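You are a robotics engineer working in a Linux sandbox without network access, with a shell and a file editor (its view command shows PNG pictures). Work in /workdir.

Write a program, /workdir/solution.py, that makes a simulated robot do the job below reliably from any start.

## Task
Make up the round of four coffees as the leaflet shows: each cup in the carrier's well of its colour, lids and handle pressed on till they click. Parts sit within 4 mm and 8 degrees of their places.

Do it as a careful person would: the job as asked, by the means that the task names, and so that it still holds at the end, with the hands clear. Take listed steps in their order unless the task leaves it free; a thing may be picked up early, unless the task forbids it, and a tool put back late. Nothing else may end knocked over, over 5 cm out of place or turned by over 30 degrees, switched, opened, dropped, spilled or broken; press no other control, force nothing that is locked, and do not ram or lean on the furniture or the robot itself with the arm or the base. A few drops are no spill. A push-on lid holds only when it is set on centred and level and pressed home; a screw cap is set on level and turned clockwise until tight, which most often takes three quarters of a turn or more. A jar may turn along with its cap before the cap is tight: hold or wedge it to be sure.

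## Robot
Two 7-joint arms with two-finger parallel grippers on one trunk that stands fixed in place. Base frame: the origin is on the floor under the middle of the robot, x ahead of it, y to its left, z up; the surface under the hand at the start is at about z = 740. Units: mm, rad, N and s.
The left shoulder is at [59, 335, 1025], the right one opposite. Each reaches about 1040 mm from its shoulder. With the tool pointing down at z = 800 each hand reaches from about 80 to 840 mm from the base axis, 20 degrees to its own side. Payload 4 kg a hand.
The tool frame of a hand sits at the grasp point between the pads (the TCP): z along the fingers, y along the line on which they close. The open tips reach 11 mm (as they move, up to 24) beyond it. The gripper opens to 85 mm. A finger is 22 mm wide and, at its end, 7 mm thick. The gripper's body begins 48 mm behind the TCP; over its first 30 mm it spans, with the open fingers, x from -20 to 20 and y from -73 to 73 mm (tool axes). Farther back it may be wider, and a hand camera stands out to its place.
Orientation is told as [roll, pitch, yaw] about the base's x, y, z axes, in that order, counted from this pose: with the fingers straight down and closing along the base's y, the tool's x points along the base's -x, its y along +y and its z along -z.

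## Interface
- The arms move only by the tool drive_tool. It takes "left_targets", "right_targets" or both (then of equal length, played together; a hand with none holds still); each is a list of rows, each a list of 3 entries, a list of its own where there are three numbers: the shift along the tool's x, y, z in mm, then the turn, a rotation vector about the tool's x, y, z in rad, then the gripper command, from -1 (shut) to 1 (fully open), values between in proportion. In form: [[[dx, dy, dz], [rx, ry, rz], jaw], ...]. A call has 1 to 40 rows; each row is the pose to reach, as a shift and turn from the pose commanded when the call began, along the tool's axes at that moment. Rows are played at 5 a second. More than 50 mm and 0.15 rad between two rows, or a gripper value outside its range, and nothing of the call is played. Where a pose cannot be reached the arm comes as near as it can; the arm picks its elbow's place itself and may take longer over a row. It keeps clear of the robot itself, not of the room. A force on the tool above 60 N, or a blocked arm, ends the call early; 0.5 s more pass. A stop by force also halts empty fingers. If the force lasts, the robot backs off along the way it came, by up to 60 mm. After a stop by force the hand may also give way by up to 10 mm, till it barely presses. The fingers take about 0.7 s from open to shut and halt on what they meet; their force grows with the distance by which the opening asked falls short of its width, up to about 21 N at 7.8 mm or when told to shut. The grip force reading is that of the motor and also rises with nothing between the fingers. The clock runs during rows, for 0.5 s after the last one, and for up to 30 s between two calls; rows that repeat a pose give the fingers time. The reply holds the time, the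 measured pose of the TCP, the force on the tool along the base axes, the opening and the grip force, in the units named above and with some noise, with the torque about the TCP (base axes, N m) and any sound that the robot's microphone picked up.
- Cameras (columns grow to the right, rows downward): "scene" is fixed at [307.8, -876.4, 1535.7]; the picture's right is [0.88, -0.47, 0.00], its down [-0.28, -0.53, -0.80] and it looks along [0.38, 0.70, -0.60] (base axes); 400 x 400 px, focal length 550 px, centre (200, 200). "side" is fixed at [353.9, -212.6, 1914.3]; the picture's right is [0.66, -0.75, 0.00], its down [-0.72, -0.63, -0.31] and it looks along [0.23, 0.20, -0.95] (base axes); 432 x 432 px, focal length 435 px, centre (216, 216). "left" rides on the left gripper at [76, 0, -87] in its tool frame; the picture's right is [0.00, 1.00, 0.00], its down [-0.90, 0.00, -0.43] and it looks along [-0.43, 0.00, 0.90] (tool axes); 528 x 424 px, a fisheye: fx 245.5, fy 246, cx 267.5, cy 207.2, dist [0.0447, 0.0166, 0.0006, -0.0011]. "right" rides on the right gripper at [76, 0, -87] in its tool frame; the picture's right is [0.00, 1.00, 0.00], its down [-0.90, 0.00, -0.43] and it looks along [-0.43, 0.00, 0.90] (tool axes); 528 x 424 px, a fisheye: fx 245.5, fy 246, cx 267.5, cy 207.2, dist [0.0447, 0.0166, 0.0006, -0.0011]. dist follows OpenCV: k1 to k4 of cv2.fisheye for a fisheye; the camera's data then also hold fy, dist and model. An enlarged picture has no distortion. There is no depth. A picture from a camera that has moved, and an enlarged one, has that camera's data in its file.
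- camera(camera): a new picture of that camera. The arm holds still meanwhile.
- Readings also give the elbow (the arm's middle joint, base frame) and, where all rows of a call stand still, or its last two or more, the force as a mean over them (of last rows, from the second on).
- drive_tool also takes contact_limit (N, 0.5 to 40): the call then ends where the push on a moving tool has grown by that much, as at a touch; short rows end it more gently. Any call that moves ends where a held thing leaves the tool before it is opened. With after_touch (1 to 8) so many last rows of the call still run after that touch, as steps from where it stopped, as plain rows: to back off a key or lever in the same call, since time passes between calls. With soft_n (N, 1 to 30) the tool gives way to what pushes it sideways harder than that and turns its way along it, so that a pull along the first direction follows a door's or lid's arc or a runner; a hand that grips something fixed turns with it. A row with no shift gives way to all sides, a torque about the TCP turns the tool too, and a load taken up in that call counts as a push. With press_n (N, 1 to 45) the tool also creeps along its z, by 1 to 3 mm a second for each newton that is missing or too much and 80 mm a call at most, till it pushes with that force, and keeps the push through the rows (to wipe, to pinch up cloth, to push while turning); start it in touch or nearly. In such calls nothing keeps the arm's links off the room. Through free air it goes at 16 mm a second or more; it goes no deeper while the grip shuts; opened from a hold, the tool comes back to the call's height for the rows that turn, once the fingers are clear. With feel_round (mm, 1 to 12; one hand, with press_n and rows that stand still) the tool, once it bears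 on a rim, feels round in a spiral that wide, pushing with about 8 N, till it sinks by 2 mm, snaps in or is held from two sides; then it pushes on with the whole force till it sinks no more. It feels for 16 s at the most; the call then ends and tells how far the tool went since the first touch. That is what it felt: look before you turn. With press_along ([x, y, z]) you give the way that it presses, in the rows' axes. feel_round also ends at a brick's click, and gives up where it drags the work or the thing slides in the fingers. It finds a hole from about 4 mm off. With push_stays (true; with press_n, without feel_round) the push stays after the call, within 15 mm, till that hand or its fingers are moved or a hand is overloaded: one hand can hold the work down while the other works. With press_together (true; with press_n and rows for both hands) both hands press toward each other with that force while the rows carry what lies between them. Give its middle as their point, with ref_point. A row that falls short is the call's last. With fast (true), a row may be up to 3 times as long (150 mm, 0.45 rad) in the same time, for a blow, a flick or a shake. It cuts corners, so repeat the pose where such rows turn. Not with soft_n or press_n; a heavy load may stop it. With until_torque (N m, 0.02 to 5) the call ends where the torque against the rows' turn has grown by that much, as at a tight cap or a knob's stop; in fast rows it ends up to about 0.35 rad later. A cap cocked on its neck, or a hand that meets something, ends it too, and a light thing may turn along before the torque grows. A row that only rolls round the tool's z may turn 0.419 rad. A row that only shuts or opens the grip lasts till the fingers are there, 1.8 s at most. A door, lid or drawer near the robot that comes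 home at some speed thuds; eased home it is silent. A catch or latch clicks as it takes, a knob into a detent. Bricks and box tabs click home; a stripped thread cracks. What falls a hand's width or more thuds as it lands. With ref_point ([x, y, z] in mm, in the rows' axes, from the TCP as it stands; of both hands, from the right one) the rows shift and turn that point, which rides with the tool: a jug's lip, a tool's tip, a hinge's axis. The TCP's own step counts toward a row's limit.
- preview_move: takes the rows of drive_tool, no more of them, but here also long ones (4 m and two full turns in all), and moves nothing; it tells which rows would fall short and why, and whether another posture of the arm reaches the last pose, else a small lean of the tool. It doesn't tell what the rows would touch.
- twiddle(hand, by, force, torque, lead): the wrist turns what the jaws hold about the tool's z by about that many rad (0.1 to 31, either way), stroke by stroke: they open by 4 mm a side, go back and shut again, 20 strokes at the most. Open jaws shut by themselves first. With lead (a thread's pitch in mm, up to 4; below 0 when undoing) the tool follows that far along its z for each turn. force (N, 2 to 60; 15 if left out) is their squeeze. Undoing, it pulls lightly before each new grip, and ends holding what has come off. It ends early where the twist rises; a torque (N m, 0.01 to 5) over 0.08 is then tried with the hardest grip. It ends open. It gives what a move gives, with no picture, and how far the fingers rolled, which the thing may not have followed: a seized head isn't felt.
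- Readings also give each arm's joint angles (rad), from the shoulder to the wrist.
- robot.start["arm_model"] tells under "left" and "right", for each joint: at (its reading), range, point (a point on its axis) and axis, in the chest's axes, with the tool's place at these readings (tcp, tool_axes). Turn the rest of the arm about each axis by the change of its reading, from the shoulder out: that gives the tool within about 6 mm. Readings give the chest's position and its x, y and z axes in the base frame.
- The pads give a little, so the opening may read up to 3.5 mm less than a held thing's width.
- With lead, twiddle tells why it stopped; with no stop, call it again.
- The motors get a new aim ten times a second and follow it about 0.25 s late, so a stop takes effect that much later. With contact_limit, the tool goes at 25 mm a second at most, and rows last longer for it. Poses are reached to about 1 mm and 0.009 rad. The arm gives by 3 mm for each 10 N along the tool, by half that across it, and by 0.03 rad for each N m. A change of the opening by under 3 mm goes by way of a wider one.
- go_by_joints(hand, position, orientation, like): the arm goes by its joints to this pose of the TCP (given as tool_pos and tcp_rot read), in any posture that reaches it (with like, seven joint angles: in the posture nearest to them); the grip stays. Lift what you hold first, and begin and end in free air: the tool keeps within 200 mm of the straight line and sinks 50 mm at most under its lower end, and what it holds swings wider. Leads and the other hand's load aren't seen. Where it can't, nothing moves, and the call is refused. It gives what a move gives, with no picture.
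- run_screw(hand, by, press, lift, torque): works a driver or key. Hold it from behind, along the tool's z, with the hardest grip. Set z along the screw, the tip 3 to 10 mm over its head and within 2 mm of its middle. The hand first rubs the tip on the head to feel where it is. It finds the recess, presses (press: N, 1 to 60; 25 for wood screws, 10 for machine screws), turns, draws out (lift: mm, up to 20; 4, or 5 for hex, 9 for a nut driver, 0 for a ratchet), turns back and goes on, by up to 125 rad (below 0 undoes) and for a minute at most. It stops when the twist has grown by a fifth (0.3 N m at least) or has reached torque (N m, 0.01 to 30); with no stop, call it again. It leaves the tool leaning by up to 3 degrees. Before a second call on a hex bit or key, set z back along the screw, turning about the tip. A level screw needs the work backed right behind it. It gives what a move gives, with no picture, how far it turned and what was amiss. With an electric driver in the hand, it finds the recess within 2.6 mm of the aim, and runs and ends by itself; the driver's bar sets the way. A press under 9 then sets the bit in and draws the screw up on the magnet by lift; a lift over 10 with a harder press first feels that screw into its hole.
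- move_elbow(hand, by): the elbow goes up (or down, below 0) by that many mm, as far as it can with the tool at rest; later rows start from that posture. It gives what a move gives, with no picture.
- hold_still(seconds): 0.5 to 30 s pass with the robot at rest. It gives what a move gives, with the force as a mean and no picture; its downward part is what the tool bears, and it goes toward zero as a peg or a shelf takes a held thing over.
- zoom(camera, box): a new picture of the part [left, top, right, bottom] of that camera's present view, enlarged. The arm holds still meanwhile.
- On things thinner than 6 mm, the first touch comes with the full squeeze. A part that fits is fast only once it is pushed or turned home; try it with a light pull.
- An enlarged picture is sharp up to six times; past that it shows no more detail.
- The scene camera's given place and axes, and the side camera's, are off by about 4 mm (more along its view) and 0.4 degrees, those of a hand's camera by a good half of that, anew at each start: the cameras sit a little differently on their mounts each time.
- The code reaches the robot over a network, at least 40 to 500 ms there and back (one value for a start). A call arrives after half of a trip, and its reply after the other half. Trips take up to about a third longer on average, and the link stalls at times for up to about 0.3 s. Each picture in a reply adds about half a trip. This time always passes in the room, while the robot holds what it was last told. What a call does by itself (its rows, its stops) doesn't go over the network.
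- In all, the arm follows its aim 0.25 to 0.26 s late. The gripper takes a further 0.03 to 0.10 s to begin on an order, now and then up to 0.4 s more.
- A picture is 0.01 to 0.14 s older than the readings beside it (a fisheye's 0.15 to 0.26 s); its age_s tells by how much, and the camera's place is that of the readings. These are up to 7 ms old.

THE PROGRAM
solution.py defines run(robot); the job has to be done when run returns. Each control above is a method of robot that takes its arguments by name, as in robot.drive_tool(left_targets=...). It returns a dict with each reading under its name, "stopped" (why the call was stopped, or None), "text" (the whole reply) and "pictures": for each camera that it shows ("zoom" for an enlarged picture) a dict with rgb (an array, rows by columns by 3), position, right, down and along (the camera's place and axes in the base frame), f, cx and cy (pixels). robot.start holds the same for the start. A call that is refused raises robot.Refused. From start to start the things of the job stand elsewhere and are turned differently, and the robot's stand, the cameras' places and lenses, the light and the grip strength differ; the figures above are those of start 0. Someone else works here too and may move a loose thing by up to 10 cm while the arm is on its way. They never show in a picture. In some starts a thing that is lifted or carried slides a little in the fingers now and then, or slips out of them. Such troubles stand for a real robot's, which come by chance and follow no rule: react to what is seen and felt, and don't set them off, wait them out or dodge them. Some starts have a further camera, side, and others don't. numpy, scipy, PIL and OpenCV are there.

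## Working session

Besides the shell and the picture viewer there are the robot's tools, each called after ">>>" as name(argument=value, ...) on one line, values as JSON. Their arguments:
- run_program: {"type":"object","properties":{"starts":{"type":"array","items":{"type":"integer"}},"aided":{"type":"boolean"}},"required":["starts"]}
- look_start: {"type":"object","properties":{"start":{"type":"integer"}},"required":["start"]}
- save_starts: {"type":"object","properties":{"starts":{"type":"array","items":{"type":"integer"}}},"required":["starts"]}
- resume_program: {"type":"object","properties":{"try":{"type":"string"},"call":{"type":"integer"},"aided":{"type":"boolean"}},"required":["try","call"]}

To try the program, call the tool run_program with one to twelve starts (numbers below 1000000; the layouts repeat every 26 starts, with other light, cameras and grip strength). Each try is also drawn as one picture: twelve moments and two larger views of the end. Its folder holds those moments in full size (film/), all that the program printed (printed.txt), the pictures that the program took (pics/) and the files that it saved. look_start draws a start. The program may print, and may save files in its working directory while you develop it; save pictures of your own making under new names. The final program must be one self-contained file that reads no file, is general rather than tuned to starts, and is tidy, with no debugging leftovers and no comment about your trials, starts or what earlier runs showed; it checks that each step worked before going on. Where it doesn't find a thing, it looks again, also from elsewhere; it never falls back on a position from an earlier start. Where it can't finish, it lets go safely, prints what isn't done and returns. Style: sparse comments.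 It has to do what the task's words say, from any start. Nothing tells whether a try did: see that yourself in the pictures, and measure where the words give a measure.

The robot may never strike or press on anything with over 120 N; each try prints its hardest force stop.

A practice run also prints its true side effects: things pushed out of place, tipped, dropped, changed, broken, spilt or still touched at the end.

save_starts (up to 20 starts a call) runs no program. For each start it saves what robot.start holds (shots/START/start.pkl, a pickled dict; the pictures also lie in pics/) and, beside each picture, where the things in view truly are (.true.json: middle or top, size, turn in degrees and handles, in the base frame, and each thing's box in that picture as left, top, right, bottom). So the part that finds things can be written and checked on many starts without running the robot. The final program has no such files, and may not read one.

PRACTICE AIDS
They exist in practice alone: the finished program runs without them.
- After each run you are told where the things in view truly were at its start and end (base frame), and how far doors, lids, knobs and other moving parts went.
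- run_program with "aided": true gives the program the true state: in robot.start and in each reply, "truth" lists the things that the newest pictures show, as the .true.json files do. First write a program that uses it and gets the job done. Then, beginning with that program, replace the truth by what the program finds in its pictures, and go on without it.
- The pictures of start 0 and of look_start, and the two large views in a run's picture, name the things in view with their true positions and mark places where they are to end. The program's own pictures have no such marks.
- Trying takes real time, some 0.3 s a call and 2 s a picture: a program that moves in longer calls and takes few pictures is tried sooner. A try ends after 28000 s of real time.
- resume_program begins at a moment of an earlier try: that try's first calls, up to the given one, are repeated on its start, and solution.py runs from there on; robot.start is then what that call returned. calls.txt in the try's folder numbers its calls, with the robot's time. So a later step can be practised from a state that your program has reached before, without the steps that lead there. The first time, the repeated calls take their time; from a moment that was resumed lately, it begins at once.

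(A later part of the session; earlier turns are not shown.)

```bash
cd /workdir && cat dev/20_view.py dev/22_things.py
```

```text
COLOURS = ('red', 'green', 'blue', 'yellow')
# Hue, its spread and the saturation from which a colour counts.
TINTS = {'red': (0.0, 0.42, 0.2), 'green': (2.45, 0.6, 0.12), 'blue': (3.8, 0.5, 0.22), 'yellow': (0.85, 0.35, 0.22)}
NOMINAL_TABLE = 740.0
CAMERA_MOUNT = np.array([76.0, 0.0, -87.0])


def ramp(value, start, end):
    return np.clip((value - start) / (end - start), 0, 1)


def grid(xs, ys, zs):
    return np.stack(np.meshgrid(xs, ys, zs), -1).reshape(-1, 3).astype(float)


class View:
    """One picture with its camera. Colours are taken relative to the table's."""

    def __init__(self, picture, arm=None, white=None):
        self.data, self.arm = picture, arm
        self.rgb = np.asarray(picture['rgb'], np.float32)
        axes = Rotation.from_matrix(np.array([picture[k] for k in ('right', 'down', 'along')]).T).as_matrix()
        self.given = Pose(np.array(picture['position'], float), axes)
        self.blocked = np.zeros(self.rgb.shape[:2], np.uint8)
        if picture.get('model') == 'fisheye':
            rows, columns = np.indices(self.blocked.shape)
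            self.blocked[np.hypot(columns - picture['cx'], rows - picture['cy']) > 1.12 * picture['f']] = 1
        if arm:
            self.tool = arm.pose
            self.given = Pose(self.tool.p + self.tool.R @ CAMERA_MOUNT, axes)
            self.block_hand(arm.opening)
        self.white = self.table_colour() if white is None else white
        self.channels = self.split()

    @property
    def camera(self):
        if not self.arm:
            return self.given
        return compose(self.given, Pose(self.arm.mount_error[:3], turn(self.arm.mount_error[3:])))

    def project(self, points):
        camera, data = self.camera, self.data
        local = (points - camera.p) @ camera.R
        if data.get('model') == 'fisheye':
            radius = np.hypot(local[..., 0], local[..., 1]) + 1e-9
            angle = np.minimum(np.arctan2(radius, local[..., 2]), 1.7)
            scale = angle * np.polyval([*data['dist'][::-1], 1], angle ** 2) / radius
        else:
            scale = 1 / np.maximum(local[..., 2], 1e-3)
        focal = [data['f'], data.get('fy', data['f'])]
        return local[..., :2] * scale[..., None] * focal + [data['cx'] - 0.5, data['cy'] - 0.5]

    def block_hand(self, opening):
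        grow = max(1, round(self.data['f'] * 0.022))
        for block in hand_blocks(opening):
            outline = np.concatenate([block, (block[:, None] + block[None]).reshape(-1, 3) / 2])
            pixels = np.clip(self.project(place(self.tool, outline)), -5000, 5000)
            hull = cv2.convexHull(pixels.round().astype(np.int32))
            cv2.fillConvexPoly(self.blocked, hull, 1)
            cv2.polylines(self.blocked, [hull], True, 1, 2 * grow)

    def read(self, image, pixels, outside=0):
        flat = np.asarray(pixels, np.float32).reshape(-1, 2)
        padded = np.concatenate([flat, np.zeros((-len(flat) % 512 or 512, 2), np.float32)]).reshape(-1, 512, 2)
        values = cv2.remap(image, padded, None, cv2.INTER_LINEAR, borderMode=cv2.BORDER_CONSTANT, borderValue=outside)
        return values.reshape(-1, *image.shape[2:])[:len(flat)].reshape(*pixels.shape[:-1], *image.shape[2:])

    def sees(self, pixels):
        return self.read(self.blocked, pixels, 1) == 0

    def table_colour(self):
        pixels = self.project(grid(np.arange(330, 850, 8), np.arange(-500, 500, 8), NOMINAL_TABLE))
        colours = self.read(self.rgb, pixels[self.sees(pixels)])
        if len(colours) < 50:
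            colours = self.rgb.reshape(-1, 3)
        return np.median(colours[colours.sum(1) >= np.quantile(colours.sum(1), 0.4)], axis=0) + 1e-3

    def split(self):
        """Contrasts for finding edges, and shares from 0 to 1 for telling what is where."""
        r, g, b = np.moveaxis(self.rgb / self.white, -1, 0).astype(np.float32)
        grey = (r + g + b) / 3
        channels = {'grey': grey, 'bright': np.max([r, g, b], axis=0),
                    'red': r - g, 'green': 2 * (g - r), 'blue': b - r, 'yellow': (r + g) / 2 - b}
        u, v = r - (g + b) / 2, 0.866 * (g - b)
        saturation, hue = np.hypot(u, v) / (grey + 0.2), np.arctan2(v, u)
        for colour, (middle, spread, least) in TINTS.items():
            channels['is ' + colour] = (ramp(saturation, 0.75 * least, 1.25 * least)
                                        * ramp(abs(wrap(hue - middle)), spread + 0.1, spread - 0.1))
        channels['coloured'] = np.max([channels['is ' + colour] for colour in COLOURS], axis=0)
        channels['plain'] = 1 - channels['coloured']
        channels['dark'] = ramp(grey, 0.78, 0.58) * channels['plain']
        channels['pale'] = ramp(grey, 0.55, 0.75) * channels['plain']
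        channels['light'] = cv2.blur(grey, (9, 9))
        channels['burnt'] = np.float32(self.rgb[..., 1] > 244)
        channels['bare'] = cv2.erode(ramp(grey, 0.62, 0.8) * channels['plain'], np.ones((4, 4)))
        return channels


YAWS = np.linspace(0, 2 * np.pi, 32, endpoint=False)

Edge = namedtuple('Edge', 'points outward channel profile trust', defaults=[1.0])
Probe = namedtuple('Probe', 'points normals channel')


def circle(radius, z=0.0, count=32, at=(0, 0)):
    angles = np.linspace(0, 2 * np.pi, count, endpoint=False)
    return np.stack([at[0] + radius * np.cos(angles), at[1] + radius * np.sin(angles), np.full(count, z)], 1)


def lathe(*profile, count=32, at=(0, 0)):
    return np.concatenate([circle(radius, z, count, at) for radius, z in profile])


def ring_probe(channel, profile, count, rise, at=(0, 0)):
    """Points round an axis whose surface faces outward, and upward by rise."""
    return Probe(lathe(*profile, count=count, at=at), unit(lathe(*[(1, rise)] * len(profile), count=count)), channel)


def facing_out(points, tangents, centre, eye):
    across = unit(np.cross(tangents, points - eye))
    return across * np.sign(((points - centre) * across).sum(1, keepdims=True))


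def ring_edge(radius, z, eye, at=(0, 0)):
    points, centre = circle(radius, z, 48, at), np.array([*at, z])
    return points, facing_out(points, np.cross(UP, points - centre), centre, eye)


def off_axis(points, eye, z):
    """How far from the axis the eye's rays through the points pass the height z."""
    return np.linalg.norm((points + (eye - points) * (z - points[:, 2:]) / (eye[2] - points[:, 2:]))[:, :2], axis=1)


class Solid:
    """A convex piece of a thing."""

    def __init__(self, points):
        self.points, self.centre = points, points.mean(0)
        self.radius = np.linalg.norm(points - self.centre, axis=1).max()
        self.planes = np.unique(ConvexHull(points).equations.round(4), axis=0)

    def distance(self, points):
        return (points @ self.planes[:, :3].T + self.planes[:, 3]).max(-1)

    def overlaps(self, points, eye, behind=False):
        """Which points it hides from the eye; with behind, also those that it lies behind."""
        start = self.planes[:, :3] @ eye + self.planes[:, 3] + 0.3
        rate = (points - eye) @ self.planes[:, :3].T + 1e-9
        enter = np.where(rate < 0, -start / rate, 0).max(-1)
        leave = np.where(rate > 0, -start / rate, 9 if behind else 1).min(-1)
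        return enter < leave

    def outline(self, eye, spacing=2.5):
        axes = np.linalg.svd((self.centre - eye)[None])[2]
        local = (self.points - eye) @ axes.T
        corners = self.points[cv2.convexHull(np.float32(1000 * local[:, 1:] / local[:, :1]), returnPoints=False)[:, 0]]
        sides = np.roll(corners, -1, axis=0) - corners
        ends = np.cumsum(np.linalg.norm(np.cross(sides, axes[0]), axis=1))
        at = np.interp(np.arange(spacing / 2, ends[-1], spacing), [0, *ends], np.arange(len(ends) + 1))
        side = at.astype(int)
        points = corners[side] + (at - side)[:, None] * sides[side]
        return points, facing_out(points, sides[side], self.centre, eye)


def grip_at(R, edge, corner, width):
    """The tool pose that has an edge of the shut fingertips, given by its x, at corner."""
    return Pose(corner - R @ [edge, 0, tip_length(width)], R)


class Thing:
    """Something on the table. Its shape is given in its own frame, with z along its axis.

    levels: the heights over the table at which its origin may rest; stances: how it may stand there.
    marks: what a picture shows round its origin in any stance; turned_marks: what depends on the stance.
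    leeway: how far a fit may shift and turn it. grips: tool poses in its frame, each with a cost.
    PLAY: how far it usually swings between the pads, leans toward one of them and rolls about its axis.
    Heights over its seat: at ENTRY it meets the seat's rim, under SEATED it is in, and it is lowered to DEPTH,
    or till the push is TOUCH. NUDGES: at how many spots that is tried.
    """
    solids, marks, turned_marks, grips = [], [], [], []
    levels, stances, symmetries = [0], np.eye(3)[None], np.eye(3)[None]
    SIDESTEP, LEAST_SUPPORT = 55.0, 0.45

    def __init__(self, name, pose=None):
        self.name, self.pose, self.sure = name, pose, False

    @property
    def points(self):
        return np.concatenate([solid.points for solid in self.solids])

    def silhouette(self, eye, solids, spacing=2.5):
        parts = []
        for solid in solids:
            points, outward = solid.outline(eye, spacing)
            free = np.ones(len(points), bool)
            for other in self.solids:
                if other is not solid:
                    free &= ~other.overlaps(points + np.multiply.outer([0, 2], outward), eye, behind=True).any(0)
            parts.append((points[free], outward[free]))
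        return [np.concatenate(part) for part in zip(*parts)]

    def edges(self, eye):
        return [Edge(*self.silhouette(eye, self.solids), 'bright', 'rise')]

    def perches(self, scene):
        """Places off the table where its origin may be."""
        return np.zeros((0, 3))

    def merges_with(self, other):
        """Whether its outline is lost in front of the other thing."""
        return False

    def hides(self, points, eye, behind=False):
        points, eye = (points - self.pose.p) @ self.pose.R, (eye - self.pose.p) @ self.pose.R
        return np.any([solid.overlaps(points, eye, behind) for solid in self.solids], axis=0)

    def distance(self, points, within=40):
        points = (points - self.pose.p) @ self.pose.R
        distances = np.full(points.shape[:-1], float(within))
        for solid in self.solids:
            near = ((points - solid.centre) ** 2).sum(-1) < (solid.radius + within) ** 2
            distances[near] = np.minimum(distances[near], solid.distance(points[near]))
        return distances


class Carrier(Thing):
    """Origin on the table, under the socket; the handle's bar belongs along x."""
    CORNERS = dict(zip(COLOURS, np.array([(-1, 1), (1, 1), (-1, -1), (1, -1)])))
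    WELLS = {colour: 45.8 * corner for colour, corner in CORNERS.items()}
    FLOOR, WELL_TOP, SOCKET_FLOOR = 6.5, 31.0, 10.0
    plate = Solid(np.concatenate([lathe((34.8, 0), (34.8, 6), at=49.2 * corner) for corner in CORNERS.values()]))
    wells = {colour: Solid(lathe((27.8, 6), (27.3, 31), at=at)) for colour, at in WELLS.items()}
    solids = [plate, Solid(lathe((11.3, 6), (11.3, 26))), *wells.values()]
    marks = [[Probe(circle(15, 25, 5), UP, 'dark')], [Probe(circle(66, 25, 23), UP, 'coloured')]]
    turned_marks = [[ring_probe('is ' + colour, [(25.5, 26)], 7, 0.5, at) for colour, at in WELLS.items()],
                    [ring_probe('dark', [(50, 6), (75, 6)], 4, 0.8)],
                    [Probe(np.concatenate(grid(93, (-35, 0, 35), 0) @ spin(np.arange(4) * np.pi / 2)), UP, 'pale')]]
    stances = spin(np.arange(0, 2 * np.pi, 0.13))
    leeway = (6, 6, 3, 0, 0, 0.1)

    def edges(self, eye):
        edges = [Edge(*self.silhouette(eye, [self.plate]), 'grey', 'rise')]
        for colour, well in self.wells.items():
            edges.append(Edge(*well.outline(eye), colour, 'fall'))
            edges.append(Edge(*ring_edge(22.4, self.WELL_TOP, eye, self.WELLS[colour]), 'bright', 'rise'))
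        return edges


class Cup(Thing):
    """Origin in the middle of the rim."""
    HEIGHT, WIDTH, OPENING, RELEASE = 54.0, 51.0, 76.0, 66.0
    ENTRY, SEATED, DEPTH, TOUCH, NUDGES = 24.5, 5.0, -6.0, 2.5, 1
    PLAY = (0.1, 0.03, 0)
    solids = [Solid(lathe((18.2, -52), (26, -1)))]
    levels, symmetries = [54, 71], spin(YAWS)
    leeway = (6, 6, 8, 0, 0, 0)
    grips = [(Pose(-2 * aim(0, -tilt)[:, 2], aim(0, -tilt)), 1.5 * tilt) for tilt in (0, 0.15, 0.3, 0.45, 0.6, 0.75)]

    def __init__(self, colour, pose=None):
        super().__init__(f'{colour} cup', pose)
        self.colour = colour
        self.marks = [[ring_probe('is ' + colour, [(21.5, -25)], 6, -0.3)],
                      [ring_probe('is ' + colour, [(23, -10), (18, -42)], 9, -0.3)],
                      [Probe(circle(14, 0, 6), UP, 'plain')], [Probe(circle(50, -25, 8), UP, 'plain')]]

    def edges(self, eye):
        points, outward = self.solids[0].outline(eye)
        wall = (points[:, 2] < -6) & (off_axis(points, eye, 0) > 28)
        coffee, ashore = ring_edge(21.5, -21.6, eye)
        through_mouth = off_axis(coffee, eye, 0) < 22.5
        near, onto_near = ring_edge(24.25, -1, eye)
        far, onto_far = ring_edge(24.5, 0, eye)
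        over_coffee, over_wall = off_axis(near, eye, -21.6) < 20, off_axis(far, eye, -10) > 25.5
        return [Edge(*ring_edge(25.9, -0.5, eye), 'grey', 'ridge', 0.4),
                Edge(near[over_coffee], onto_near[over_coffee], 'grey', 'rise', 1.3),
                Edge(far[over_wall], onto_far[over_wall], 'grey', 'rise'),
                Edge(points[wall], outward[wall], self.colour, 'fall'),
                Edge(coffee[through_mouth], ashore[through_mouth], 'grey', 'rise', 0.4)]

    def perches(self, scene):
        if not scene.carrier.pose:
            return super().perches(scene)
        well = [*Carrier.WELLS[self.colour], Carrier.FLOOR + self.HEIGHT]
        return place(scene.carrier.pose, well + grid((-4, 0, 4), (-4, 0, 4), 0))


class Lid(Thing):
    """Origin in the middle of the skirt's lower edge."""
    WIDTH, OPENING, RELEASE, LEAST_SUPPORT = 57.0, 73.0, 70.0, 0.62
    ENTRY, SEATED, DEPTH, TOUCH, NUDGES = 6.0, 4.0, -6.0, 2.5, 5
    PLAY = (0, 0, 0)
    solids = [Solid(lathe((28.1, 0), (28.25, 8))), Solid(lathe((25.4, 8), (24.45, 15.6)))]
    marks = [[Probe(circle(10, 10, 3), UP, 'dark')], [Probe(circle(23, 8, 10), UP, 'dark')],
             [ring_probe('pale', [(38, 0)], 14, 0.8)]]
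    symmetries = spin(YAWS)
    leeway = (6, 6, 5, 0, 0, 0)
    grips = [(grip_at(aim(0, -tilt), -11, np.array([11 - 6 * ramp(tilt, 0, 0.45), 0, 0.8]), 57), 3 * tilt)
             for tilt in (0, 0.15, 0.3, 0.45, 0.6, 0.75)]

    def edges(self, eye):
        points, outward = ring_edge(19.3, 15.6, eye)
        far = (unit(points * [1, 1, 0]) * unit(eye - points)).sum(1) < -0.2
        return [*super().edges(eye), Edge(points[far], outward[far], 'grey', 'rise')]

    def perches(self, scene):
        rims = [cup.pose.p for cup in scene.riders if isinstance(cup, Cup)]
        return np.reshape(rims, (-1, 3)) - self.ENTRY * UP

    def merges_with(self, other):
        return isinstance(other, (Lid, Handle))


class Handle(Thing):
    """Origin at the pin's tip; the bar lies along x. Lying on the table, y points up."""
    WIDTH, OPENING, RELEASE, BAR_OPENING, LEAST_SUPPORT, SIDESTEP = 16.0, 36.0, 30.0, 44.0, 0.62, 0
    ENTRY, SEATED, DEPTH, TOUCH, NUDGES = 16.0, 10.0, 2.0, 4.0, 11
    PLAY = (0.04, 0, 0.08)
    LYING, FACE = turn([np.pi / 2, 0, 0]), np.array([0.0, 1.0, 0.0])
    solids = [Solid(lathe((5, 0), (6, 1.5), (6, 16))), Solid(lathe((8, 16), (8, 105))),
              Solid(np.concatenate([box_corners((-38 + a, 38 - a), (-8 + b, 8 - b), (105 + c, 121 - c))
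                                    for a, b, c in ((0, 3, 3), (3, 0, 3), (3, 3, 0), (1.2, 1.2, 1.2))]))]
    marks = [[Probe(grid(0, 0, 0), FACE, 'dark')], [Probe(circle(17, -4, 8) @ LYING, FACE, 'pale')]]
    turned_marks = [[Probe(grid(0, 0, (20, 50, 80, 110)), FACE, 'dark')],
                    [Probe(grid((-32, -16, 16, 32), 0, 111), FACE, 'dark')],
                    [Probe(np.concatenate([grid((-19, 19), -4, (5, 35, 65, 88)), grid(0, -4, 130)]), FACE, 'pale')]]
    levels = [8]
    stances = spin(np.arange(0, 2 * np.pi, 0.07)) @ LYING
    leeway = (6, 6, 1.5, 0, 0, 0.08)
    grips = [(grip_at(turn([-np.pi / 2, 0, 0]) @ aim(np.pi / 2, tilt), 11, np.array([0, -6.8, 77]), 16), cost)
             for tilt, cost in ((0.45, 0), (0.56, 0), (0.66, 0.3))]
    bar_grips = [(Pose(113 * UP - 15 * aim(yaw, tilt)[:, 2], aim(yaw, tilt)), 3 * abs(tilt))
                 for yaw in (0, np.pi) for tilt in (-0.4, -0.2, 0, 0.2, 0.4)]

    def edges(self, eye):
        return [Edge(*self.silhouette(eye, self.solids[:1], 1.0), 'bright', 'rise'),
                Edge(*self.silhouette(eye, self.solids[1:]), 'bright', 'rise')]

    def merges_with(self, other):
        return isinstance(other, Lid)


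class Leaflet(Thing):
    """Origin in the middle of its lower edge; it leans back along x. Known by its two lowest drawings."""
    SHEET = turn([0, 0.57, 0]).T
    FACE = np.array([-1.0, 0.0, 0.0]) @ SHEET
    solids = [Solid(np.concatenate([grid((-6, 195), (-212, 212), (0, 8)), grid((148, 195), (-212, 212), 268)]))]
    marks = [[Probe(grid(0, (-115, -90), (33, 57)) @ SHEET, FACE, 'dark')],
             [Probe(grid(0, (-30, 30), (25, 60)) @ SHEET, FACE, 'pale')]]
    turned_marks = [[Probe(grid(0, (-125, -79), (22, 68)) @ SHEET, FACE, 'dark')],
                    [Probe(grid(0, (-150, -54, 0, 45, 165), (20, 45, 70)) @ SHEET, FACE, 'pale'),
                     Probe(grid(0, (-120, -85), (3, 100)) @ SHEET, FACE, 'pale')],
                    [Probe(np.array([[0, 103, 68], [0, 128, 48], [0, 78, 50], [0, 100, 40]]) @ SHEET, FACE, 'dark')]]
    stances = spin(np.arange(-0.4, 0.41, 0.04))
```

```bash
cd /workdir && cat dev/24_fit.py dev/26_search.py
```

```text
Match = namedtuple('Match', 'view points trust pixels normals scales weights')
Fit = namedtuple('Fit', 'pose support count')


def trace(view, points, outward, edge, reach):
    """Looks across an expected edge, by up to reach, for the real one."""
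    at = view.project(points)
    normals = view.project(points + outward) - at
    scales = np.linalg.norm(normals, axis=1) + 1e-6
    normals /= scales[:, None]
    gap = int(np.clip(round(np.median(scales) * (3.2 if edge.profile == 'ridge' else 1.2)), 3, 12))
    spans = np.maximum(reach * scales, 1.8)
    count = int(2 * min(spans.max(), 60)) + 1
    steps = 0.5 * np.arange(-count - gap, count + gap + 1)
    line = view.read(view.channels[edge.channel], at[:, None] + normals[:, None] * steps[:, None])
    line = cv2.GaussianBlur(line, (0, 0), 1.0 + 0.12 * gap, sigmaY=0.01)
    inside, middle, outside = line[:, :-2 * gap], line[:, gap:-gap], line[:, 2 * gap:]
    if edge.profile == 'ridge':
        response = 2.5 * (middle - np.maximum(inside, outside)) + 0.25 * abs(inside - outside)
    else:
        response = (outside - inside) * (1 if edge.profile == 'rise' else -1)
    steps = steps[gap:-gap]
    peaks = (response[:, 1:-1] >= response[:, :-2]) & (response[:, 1:-1] > response[:, 2:])
    liking = np.where(peaks, response[:, 1:-1], 0) * np.maximum(1 - 0.8 * (steps[1:-1] / spans[:, None]) ** 2, 0)
    best, rows = liking.argmax(1) + 1, np.arange(len(at))
    before, peak, after = (response[rows, best + k] for k in (-1, 0, 1))
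    offsets = steps[best] + np.clip(0.25 * (after - before) / (2 * peak - before - after + 1e-9), -0.5, 0.5)
    weights = np.clip(liking.max(1) / (0.1 * np.clip(view.read(view.channels['light'], at), 0.35, 1)) - 0.3, 0, 1)
    seen = view.sees(at - 2 * normals) & view.sees(at + 2 * normals)
    burnt = view.read(view.channels['burnt'], at[:, None] + normals[:, None] * np.c_[[-gap / 2, 0, gap / 2]])
    seen &= (weights > 0.5) | (burnt.mean(1) < 0.6)
    return at + offsets[:, None] * normals, normals, scales, weights, seen


def match(thing, pose, view, reach, others=()):
    eye = view.camera.p
    found = []
    for edge in thing.edges((eye - pose.p) @ pose.R):
        points, outward = place(pose, edge.points), edge.outward @ pose.R.T
        if len(points):
            *traced, seen = trace(view, points, outward, edge, reach)
            for other in others:
                seen &= ~other.hides(points + outward, eye, behind=thing.merges_with(other))
            found.append([column[seen] for column in (edge.points, np.full(len(seen), edge.trust), *traced)])
    return Match(view, *(np.concatenate(column) for column in zip(*found)))


def misses(found, pose):
    """Distances between the expected and the real edges, in units of what is usual."""
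    pixels = ((found.view.project(place(pose, found.points)) - found.pixels) * found.normals).sum(1)
    return pixels / np.hypot(0.3, 0.2 * found.scales)


def softened(found, pose, width):
    error = misses(found, pose) / width
    return found.trust * found.weights * np.sign(error) * np.sqrt(np.log1p(error ** 2))


def support(found, pose):
    """The share of the expected edges that the picture bears out."""
    return (found.trust * found.weights * (abs(misses(found, pose)) < 2.5)).sum() / (found.trust.sum() + 1e-9)


def moved(pose, change):
    return Pose(pose.p + change[:3], turn(change[3:]) @ pose.R)


def fit(thing, guess, views, leeway, reach=6, others=()):
    """Lays a thing's edges onto those in the views. leeway: how far it may shift (3) and turn (3)."""
    freedoms = np.diag(leeway) if np.ndim(leeway) == 1 else leeway
    freedoms = freedoms[np.any(freedoms, axis=1)]
    amounts = np.zeros(len(freedoms))
    for span in (reach, reach, reach / 2, 2, 1.5):
        matches = [match(thing, moved(guess, amounts @ freedoms), view, span, others) for view in views]

        def residuals(amounts):
            pose = moved(guess, amounts @ freedoms)
            return np.concatenate([amounts, *(softened(found, pose, span / 1.5) for found in matches)])

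        amounts = least_squares(residuals, amounts, method='lm', max_nfev=60, xtol=1e-3, ftol=1e-3).x
    pose = moved(guess, amounts @ freedoms)
    return Fit(pose, min(support(found, pose) for found in matches), sum(len(found.points) for found in matches))


def calibrate(arm, carrier, views, others, height_doubt):
    """Finds how the hand's camera really sits, from views of the carrier from several sides."""
    spread = np.array([2.5, 2.5, 4, 0.005, 0.005, 0.005, 20, 20, height_doubt, 0.2])
    guess = Pose(np.array([*carrier.pose.p[:2], NOMINAL_TABLE]), carrier.pose.R)

    def apply(amounts):
        values = amounts * spread
        arm.mount_error = values[:6]
        return moved(guess, np.array([*values[6:9], 0, 0, values[9]]))

    amounts = np.zeros(len(spread))
    for span in (7, 5, 3, 2, 1.5):
        pose = apply(amounts)
        matches = [match(carrier, pose, view, span, others) for view in views]

        def residuals(amounts):
            pose = apply(amounts)
            return np.concatenate([3 * amounts, *(softened(found, pose, span / 1.5) for found in matches)])

        amounts = least_squares(residuals, amounts, method='lm', max_nfev=150, xtol=1e-3, ftol=1e-4).x
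    pose = apply(amounts)
    return Fit(pose, min(support(found, pose) for found in matches), sum(len(found.points) for found in matches))


TABLE_TOP = np.arange(300, 1060, 5), np.arange(-620, 620, 5)


def rate(probes, poses, views):
    """The share of the probes' points that look as they should, for each pose."""
    total, weight = 0.3 * 0.03, 0.03
    for probe in probes:
        points = place(poses, probe.points)
        normals = np.atleast_2d(probe.normals) @ np.swapaxes(poses.R, -1, -2)
        for view in views:
            rays = view.camera.p - points
            distances = np.sqrt((rays * rays).sum(-1))
            pixels = view.project(points)
            weights = ramp((rays * normals).sum(-1) / distances, 0, 0.25) * view.sees(pixels)
            weights *= np.minimum(view.data['f'] / distances, 0.8) / len(probes)
            total = total + (weights * view.read(view.channels[probe.channel], pixels)).mean(-1)
            weight = weight + weights.mean(-1)
    return total / weight


def merit(result):
    return result.support * (result.count >= 22)


def candidates(thing, spots, views, count):
    """The likeliest poses of a thing, well apart, with their scores."""
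    turns = len(thing.stances)
    poses, scores = Pose(spots, np.tile(thing.stances[turns // 2], (len(spots), 1, 1))), np.ones(len(spots))
    for stage, probes in enumerate(thing.marks + thing.turned_marks):
        if stage == len(thing.marks):
            best = np.argsort(-scores)[:40000 // turns]
            poses = Pose(np.repeat(poses.p[best], turns, 0), np.tile(thing.stances, (len(best), 1, 1)))
            scores = np.repeat(np.sqrt(scores[best]), turns)
        if len(scores):
            scores = scores * rate(probes, poses, views)
            keep = scores > max(0.25 * scores.max(), 0.32 * 0.4 ** stage)
            poses, scores = pick(poses, keep), scores[keep]
    found = []
    while len(found) < count and scores.any():
        best = scores.argmax()
        found.append((pick(poses, best), scores[best]))
        scores = scores * (np.linalg.norm(poses.p - poses.p[best], axis=1) > 16)
    return found


class Scene:
    """What is known about the things on the table."""

    def __init__(self):
        self.table = NOMINAL_TABLE
        self.carrier, self.leaflet, self.handle = Carrier('carrier'), Leaflet('leaflet'), Handle('handle')
        self.cups, self.lids = [Cup(colour) for colour in COLOURS], [Lid('lid') for _ in COLOURS]
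        self.things = [self.carrier, self.leaflet, *self.cups, *self.lids, self.handle]
        self.riders, self.views = [], []

    def others(self, *things):
        return [other for other in self.things if other.pose and other not in things]

    def put(self, thing, pose):
        """Notes a new pose; what stands on the carrier goes along with it."""
        if thing is self.carrier:
            for rider in self.riders:
                rider.pose = compose(pose, compose(inverse(thing.pose), rider.pose))
        thing.pose = pose

    def rests(self, thing, pose):
        """The heights at which a thing's origin may be at that place."""
        perches = thing.perches(self)
        near = perches[np.linalg.norm(perches - pose.p, axis=1) < 18]
        return near[:1, 2] if len(near) else self.table + np.array(thing.levels)

    def measure(self, thing, view, reach=6):
        """Refines the pose from one view. Tells whether the thing was there."""
        others, level = self.others(thing), np.multiply(thing.leeway, [1, 1, 0, 1, 1, 1])

        def resting(pose, height, reach):
            ray = pose.p - view.camera.p
            return fit(thing, shifted(pose, (height - pose.p[2]) * ray / ray[2]), [view], level, reach, others)

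        free = fit(thing, thing.pose, [view], thing.leeway, reach, others)
        results = [resting(free.pose, height, 3) for height in self.rests(thing, free.pose)]
        if merit(max(results, key=merit)) < 0.7:
            results += [resting(thing.pose, height, reach) for height in self.rests(thing, thing.pose)]
        doubt = 0.02 * np.linalg.norm(thing.pose.p - view.camera.p) ** 2 / 200 ** 2
        best = max(results, key=lambda result: merit(result) - doubt * (abs(result.pose.p[2] - thing.pose.p[2]) > 8))
        lift = free.pose.p[2] - best.pose.p[2]
        if abs(lift) < 0.04 * np.linalg.norm(free.pose.p - view.camera.p):
            best = best._replace(support=max(merit(best), merit(free)))
        elif 0 < lift < 35 and merit(free) > max(merit(best) + 0.2, 0.65):
            best = free
        if merit(best) < thing.LEAST_SUPPORT:
            return False
        self.put(thing, best.pose)
        thing.sure = True
        return True

    def exposure(self, thing, view):
        """How well a view shows the thing where it is taken to be, in pixels a mm."""
        points = place(thing.pose, thing.points[::5])
        seen = view.sees(view.project(points))
        for other in self.others(thing, *(self.riders if thing is self.carrier else ())):
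            seen &= ~other.hides(points, view.camera.p)
        return seen.mean() ** 2 * view.data['f'] / np.linalg.norm(thing.pose.p - view.camera.p)

    def find_leaflet(self, views):
        """The leaflet is only kept clear of, so a rough place from a single view will do."""
        spots = grid(*TABLE_TOP, self.table)
        found = [candidate for view in views for candidate in candidates(self.leaflet, spots, [view], 1)]
        pose, score = max(found, key=lambda candidate: candidate[1], default=(None, 0))
        if score > 0.68:
            self.leaflet.pose = pose
        return score > 0.68

    def find(self, thing, views, near=None):
        """Searches the whole table, or round near. Tells whether the thing was found."""
        if thing is self.leaflet:
            thing.sure = self.find_leaflet(views)
            return thing.sure
        area = TABLE_TOP if near is None else np.add.outer(near[:2], np.arange(-140, 141, 4))
        spots = grid(*area, self.table + np.array(thing.levels))
        for other in self.others(thing, *(self.riders if thing is self.carrier else ())):
            if isinstance(other, (Carrier, Leaflet, type(thing))):
                height = other.pose.p[2] - 3 * isinstance(other, Cup)
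                spots = spots[other.distance(spots * [1, 1, 0] + height * UP) > 8]
        if isinstance(thing, Cup):
            spots = np.concatenate([spots, thing.perches(self)])
        before = thing.pose
        for pose, _ in candidates(thing, spots, views, 6):
            self.put(thing, pose)
            clearest = sorted(views, key=lambda view: -self.exposure(thing, view))[:2]
            if any(self.exposure(thing, view) > 0.25 and self.measure(thing, view, 8) for view in clearest):
                return True
        if before:
            self.put(thing, before)
        thing.pose, thing.sure = before, False
        return False

    def track(self, thing, view):
        """Finds a thing where it was, or near there."""
        return self.measure(thing, view) or self.measure(thing, view, 13) or self.find(thing, [view], thing.pose.p)

    def measure_load(self, arm, view):
        """Measures how the load lies in the fingers; it may have slid or turned between the pads."""
        thing, tool = arm.load, arm.pose
        pose, others = compose(tool, arm.hold), self.others(thing)
        x, y, z = tool.R.T
        shifts = np.pad([4 * x, 0.6 * y, 4 * z], ((0, 0), (0, 3)))
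        turns = np.array([[*np.cross(y, pose.p - tool.p - 15 * z), *y],
                          [0, 0, 0, *np.cross(y, pose.R[:, 2])], [0, 0, 0, *pose.R[:, 2]]])
        best = Fit(pose, support(match(thing, pose, view, 1.5, others), pose), 0)
        near = fit(thing, pose, [view], np.vstack([shifts, np.c_[list(thing.PLAY)] * turns]), 5, others)
        if near.count > 15 and near.support > max(0.55, min(best.support + 0.12, 0.8)):
            best = near
        if near.count > 15 and best.support < 0.7:
            freedoms = np.vstack([shifts, np.c_[list(np.maximum(thing.PLAY, (0.1, 0.05, 0)))] * turns])
            far = max((fit(thing, moved(pose, start @ freedoms[[0, 2, 3]]), [view], freedoms, 6, others)
                       for start in grid(*[(0, -1.7, 1.7)] * 3)), key=lambda result: result.support * result.count ** 0.3)
            if far.count > 15 and far.support > max(0.65, best.support + 0.15):
                best = far
        thing.pose, arm.hold = best.pose, compose(inverse(tool), best.pose)
        return best

    def carrier_stayed(self, view):
        """Whether what the view shows of the carrier and its riders is still in place."""
        borne_out = expected = 0
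        for thing in (self.carrier, *self.riders):
            result = fit(thing, thing.pose, [view], (3, 3, 0, 0, 0, 0), 3, self.others(thing))
            borne_out += result.count * result.support * (np.linalg.norm(result.pose.p - thing.pose.p) < 3)
            expected += result.count
        return borne_out > 0.4 * expected
```

```bash
cd /workdir && cat dev/30_plan.py
```

```text
CARRY_HEIGHT = 95.0
SIGHT_LINE, SIGHT_LINE_PAST_LOAD = np.array([-0.24, 0.0, 0.97]), np.array([0.1, 0.0, 1.0])

Seat = namedtuple('Seat', 'poses costs')


def hand_cloud(opening):
    """Points all over the hand, its camera and the wrist, in tool axes."""
    blocks = hand_blocks(opening) + [box_corners((58, 98), (-17, 17), (-118, -74)),
                                     box_corners((30, 85), (-47, 47), (-175, -120)),
                                     box_corners((-62, -35), (-20, 20), (-130, -90))]
    first, second = np.triu_indices(8)
    wrist = lathe(*[(48, z) for z in range(-340, -90, 48)], count=10)
    return np.concatenate([wrist, *((block[first] + block[second]) / 2 for block in blocks)])


def camera_side(R):
    """The level direction from the fingers to the camera."""
    return -spin(yaw_of(R))[..., 0]


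def outward(arm, point):
    return unit((point - arm.shoulder) * [1, 1, 0])


class Planner:
    def __init__(self, scene):
        self.scene = scene
        self.grudges = []

    def cloud(self, arm):
        cloud = hand_cloud(arm.load.WIDTH if arm.load else max(arm.jaw, arm.opening))
        return np.concatenate([cloud, place(arm.hold, arm.load.points)]) if arm.load else cloud

    def clearance(self, poses, cloud, *ignored):
        points = place(poses, cloud)
        gaps = [other.distance(points).min(-1) for other in self.scene.others(*ignored)]
        return np.min([np.full(points.shape[:-2], 40.0), *gaps], axis=0)

    def hover(self, poses, cloud):
        """The same poses, raised till they pass over all that stands on the table."""
        height = CARRY_HEIGHT + 60 * (self.scene.handle in self.scene.riders)
        lack = self.scene.table + height - place(poses, cloud)[..., 2].min(-1)
        return shifted(poses, np.multiply.outer(np.maximum(lack, 0), UP))

    def station_costs(self, arm, poses, thing, hold, opening):
        """For tool poses that take or leave a thing, with the way straight up from there."""
        above = self.hover(poses, place(hold, thing.points))
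        costs = (arm.strain(poses) + arm.strain(above)) / 2
        able = np.isfinite(costs)
        cloud = np.concatenate([hand_cloud(opening), hand_cloud(thing.WIDTH)[60::7]])
        gaps = [self.clearance(Pose((poses.p + t * (above.p - poses.p))[able], poses.R[able]), cloud, thing)
                for t in (0, 0.3, 0.65)]
        gap = np.min(gaps, axis=0)
        costs[able] += np.where(gap < 1.5, np.inf, (np.maximum(14 - gap, 0) / 7) ** 2)
        return costs

    def has_room(self, arm, tool, thing, hold, opening):
        return np.isfinite(self.station_costs(arm, pick(tool, None), thing, hold, opening)[0])

    def seat_costs(self, arm, thing, seat, hold):
        tools = compose(seat.poses, inverse(hold))
        aside = shifted(self.hover(tools, place(hold, thing.points)), -thing.SIDESTEP * camera_side(tools.R))
        costs = self.station_costs(arm, tools, thing, hold, thing.RELEASE) + arm.strain(aside) / 3
        return tools, costs + seat.costs + self.misgivings(thing, tools)

    def misgivings(self, thing, tools):
        """A cost for tool poses like those that failed with this thing."""
        costs = np.zeros(len(tools.p))
        for other, failed in self.grudges:
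            alike = abs(wrap(yaw_of(tools.R) - yaw_of(failed.R), np.pi)) < 0.45
            costs += 3 * (other is thing) * alike * (np.linalg.norm(tools.p - failed.p, axis=1) < 30)
        return costs

    def clutter(self, thing, tools):
        """A cost for fingertips that would not come down on bare table."""
        tips = grid((-13, 0, 13), thing.OPENING / 2 + np.array([3, 11]), 0)
        spots = Probe(np.concatenate([tips, -tips]), UP, 'bare')
        level = Pose(np.tile([*thing.pose.p[:2], self.scene.table], (len(tools.p), 1)), spin(yaw_of(tools.R)))
        return 8 * (1 - rate([spots], level, self.scene.views))

    def choose_grip(self, arms, thing, seat, active):
        """The arm and the tool pose, in the thing's frame, that suit both taking and placing it."""
        best, choice = np.inf, None
        for arm in arms:
            for grip, extra in thing.grips:
                grips = compose(Pose(np.zeros(3), thing.symmetries), grip)
                tools = compose(thing.pose, grips)
                taking = self.station_costs(arm, tools, thing, inverse(grip), thing.OPENING)
                taking += extra + 0.4 * (arm is not active) + self.misgivings(thing, tools)
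                if isinstance(thing, Lid):
                    taking += self.clutter(thing, tools)
                if taking.min() < best:
                    seats, placing = self.seat_costs(arm, thing, seat, inverse(grip))
                    rolls = np.subtract.outer(arm.posture(tools)[3], arm.posture(seats)[3])
                    costs = (np.add.outer(taking, placing) + 0.15 * abs(rolls)).min(1)
                    if costs.min() < best:
                        best, choice = costs.min(), (arm, pick(grips, costs.argmin()))
        if choice is None:
            raise Setback(f'no grip brings the {thing.name} to its place')
        return choice

    def choose_seat(self, arm, seat):
        """The index of the seat's pose that suits the thing as it is held."""
        tools, costs = self.seat_costs(arm, arm.load, seat, arm.hold)
        costs += 0.3 * abs(arm.posture(tools)[3] - arm.posture(arm.ordered)[3])
        if not np.isfinite(costs.min()):
            raise Setback(f'the {arm.load.name} cannot be placed with this grip')
        return costs.argmin()

    def choose_bar_grip(self, arms, active):
        """The arm and the grip, in the handle's frame, for turning the standing handle by its bar."""
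        handle = self.scene.handle
        choices = []
        for arm in arms:
            for grip, extra in handle.bar_grips:
                tool = compose(handle.pose, grip)
                poses = compose(handle_turn(self.scene), grip)
                cost = arm.strain(poses).mean() + arm.strain(shifted(poses, 50 * UP)).mean() + extra
                choices.append((cost + (arm is not active) + self.misgivings(handle, pick(tool, None))[0], arm, grip))
        cost, arm, grip = min(choices, key=lambda choice: choice[0])
        if not np.isfinite(cost):
            raise Setback('the bar of the handle is out of reach')
        return arm, grip

    def vantage(self, arm, target, distance, yaw=0.0, tilt=-0.25):
        """A pose from which the hand's camera sees target; yaw 0 has the camera on the far side."""
        out = outward(arm, target)
        yaws, tilts, backs = grid(yaw + np.arange(-1.5, 1.6, 0.25), tilt + np.arange(-0.3, 0.31, 0.15), range(0, 200, 30)).T
        headings, cloud = np.arctan2(out[1], out[0]) + np.pi + yaws, self.cloud(arm)
        R = spin(headings - yaw_of(arm.ordered.R)) @ arm.ordered.R if isinstance(arm.load, Cup) else aim(headings, tilts)
        sight = CAMERA_MOUNT + distance * (SIGHT_LINE_PAST_LOAD if arm.load else SIGHT_LINE)
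        poses = self.hover(Pose(target - R @ sight - np.outer(backs, out), R), cloud)
        costs = arm.strain(poses) + (yaws - yaw) ** 2 + (3 * (tilts - tilt)) ** 2 + (backs / 70) ** 2
        for best in np.argsort(costs)[:60]:
            if np.isfinite(costs[best]) and self.clearance(pick(poses, best), cloud, arm.load) > 25:
                return pick(poses, best)
        raise Setback(f'the {arm.name} hand finds no place to look from')

    def routes(self, arm, goal):
        """Free paths to goal, the easiest first. The wrist turns the way that keeps joint 7 off its stop."""
        start, cloud = arm.ordered, self.cloud(arm)
        joint = arm.reading('joint angles')[6]
        ends = Pose(np.array([start.p, goal.p]), np.array([start.R, goal.R]))
        margin = min(18, self.clearance(ends, cloud, arm.load).min() - 2)
        found = []
        for turns in (0, -1, 1):
            direct = sweep(start, goal, wrap(yaw_of(goal.R) - yaw_of(start.R)) + 2 * np.pi * turns, least=16)
            arch = np.sin(np.linspace(0, np.pi, len(direct.p))).clip(0)[:, None] ** 0.7
            for back, up in ((0, 0), (0, 50), (70, 0), (-70, 0), (70, 80), (150, 30), (150, 150), (-130, 60)):
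                path = shifted(direct, arch * (up * UP - back * outward(arm, direct.p)))
                rolls = np.unwrap(arm.posture(path)[3])
                if abs(rolls[-1] + 2 * np.pi * round((joint - rolls[0]) / (2 * np.pi))) < np.pi:
                    found.append((np.minimum(arm.strain(path), 25).mean() + np.hypot(back, up) / 60, path))
        for _, path in sorted(found, key=lambda entry: entry[0]):
            path = self.hover(path, cloud)
            if self.clearance(pick(path, slice(None, None, 2)), cloud, arm.load).min() > margin:
                yield path


def cup_seat(scene, cup):
    well = np.array([*Carrier.WELLS[cup.colour], Carrier.FLOOR + Cup.HEIGHT])
    return Seat(compose(scene.carrier.pose, Pose(np.tile(well, (len(YAWS), 1)), spin(YAWS))), 0)


def lid_seat(cups):
    rims = np.repeat([cup.pose.p for cup in cups], len(YAWS), axis=0)
    return Seat(Pose(rims - Lid.ENTRY * UP, spin(np.tile(YAWS, len(cups)))), 0)


def handle_seat(scene):
    """The pin goes in at any turn; the bar is set straight afterwards."""
    socket = np.tile(Carrier.SOCKET_FLOOR * UP, (len(YAWS), 1))
    return Seat(compose(scene.carrier.pose, Pose(socket, spin(YAWS))), 0.3 * abs(np.sin(YAWS)))


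def handle_turn(scene):
    """The poses of the standing handle while its bar is set straight."""
    handle = scene.handle.pose
    twists = np.linspace(0, wrap(yaw_of(scene.carrier.pose.R) - yaw_of(handle.R), np.pi), 20)
    return Pose(np.tile(handle.p, (len(twists), 1)), spin(twists) @ handle.R)
```

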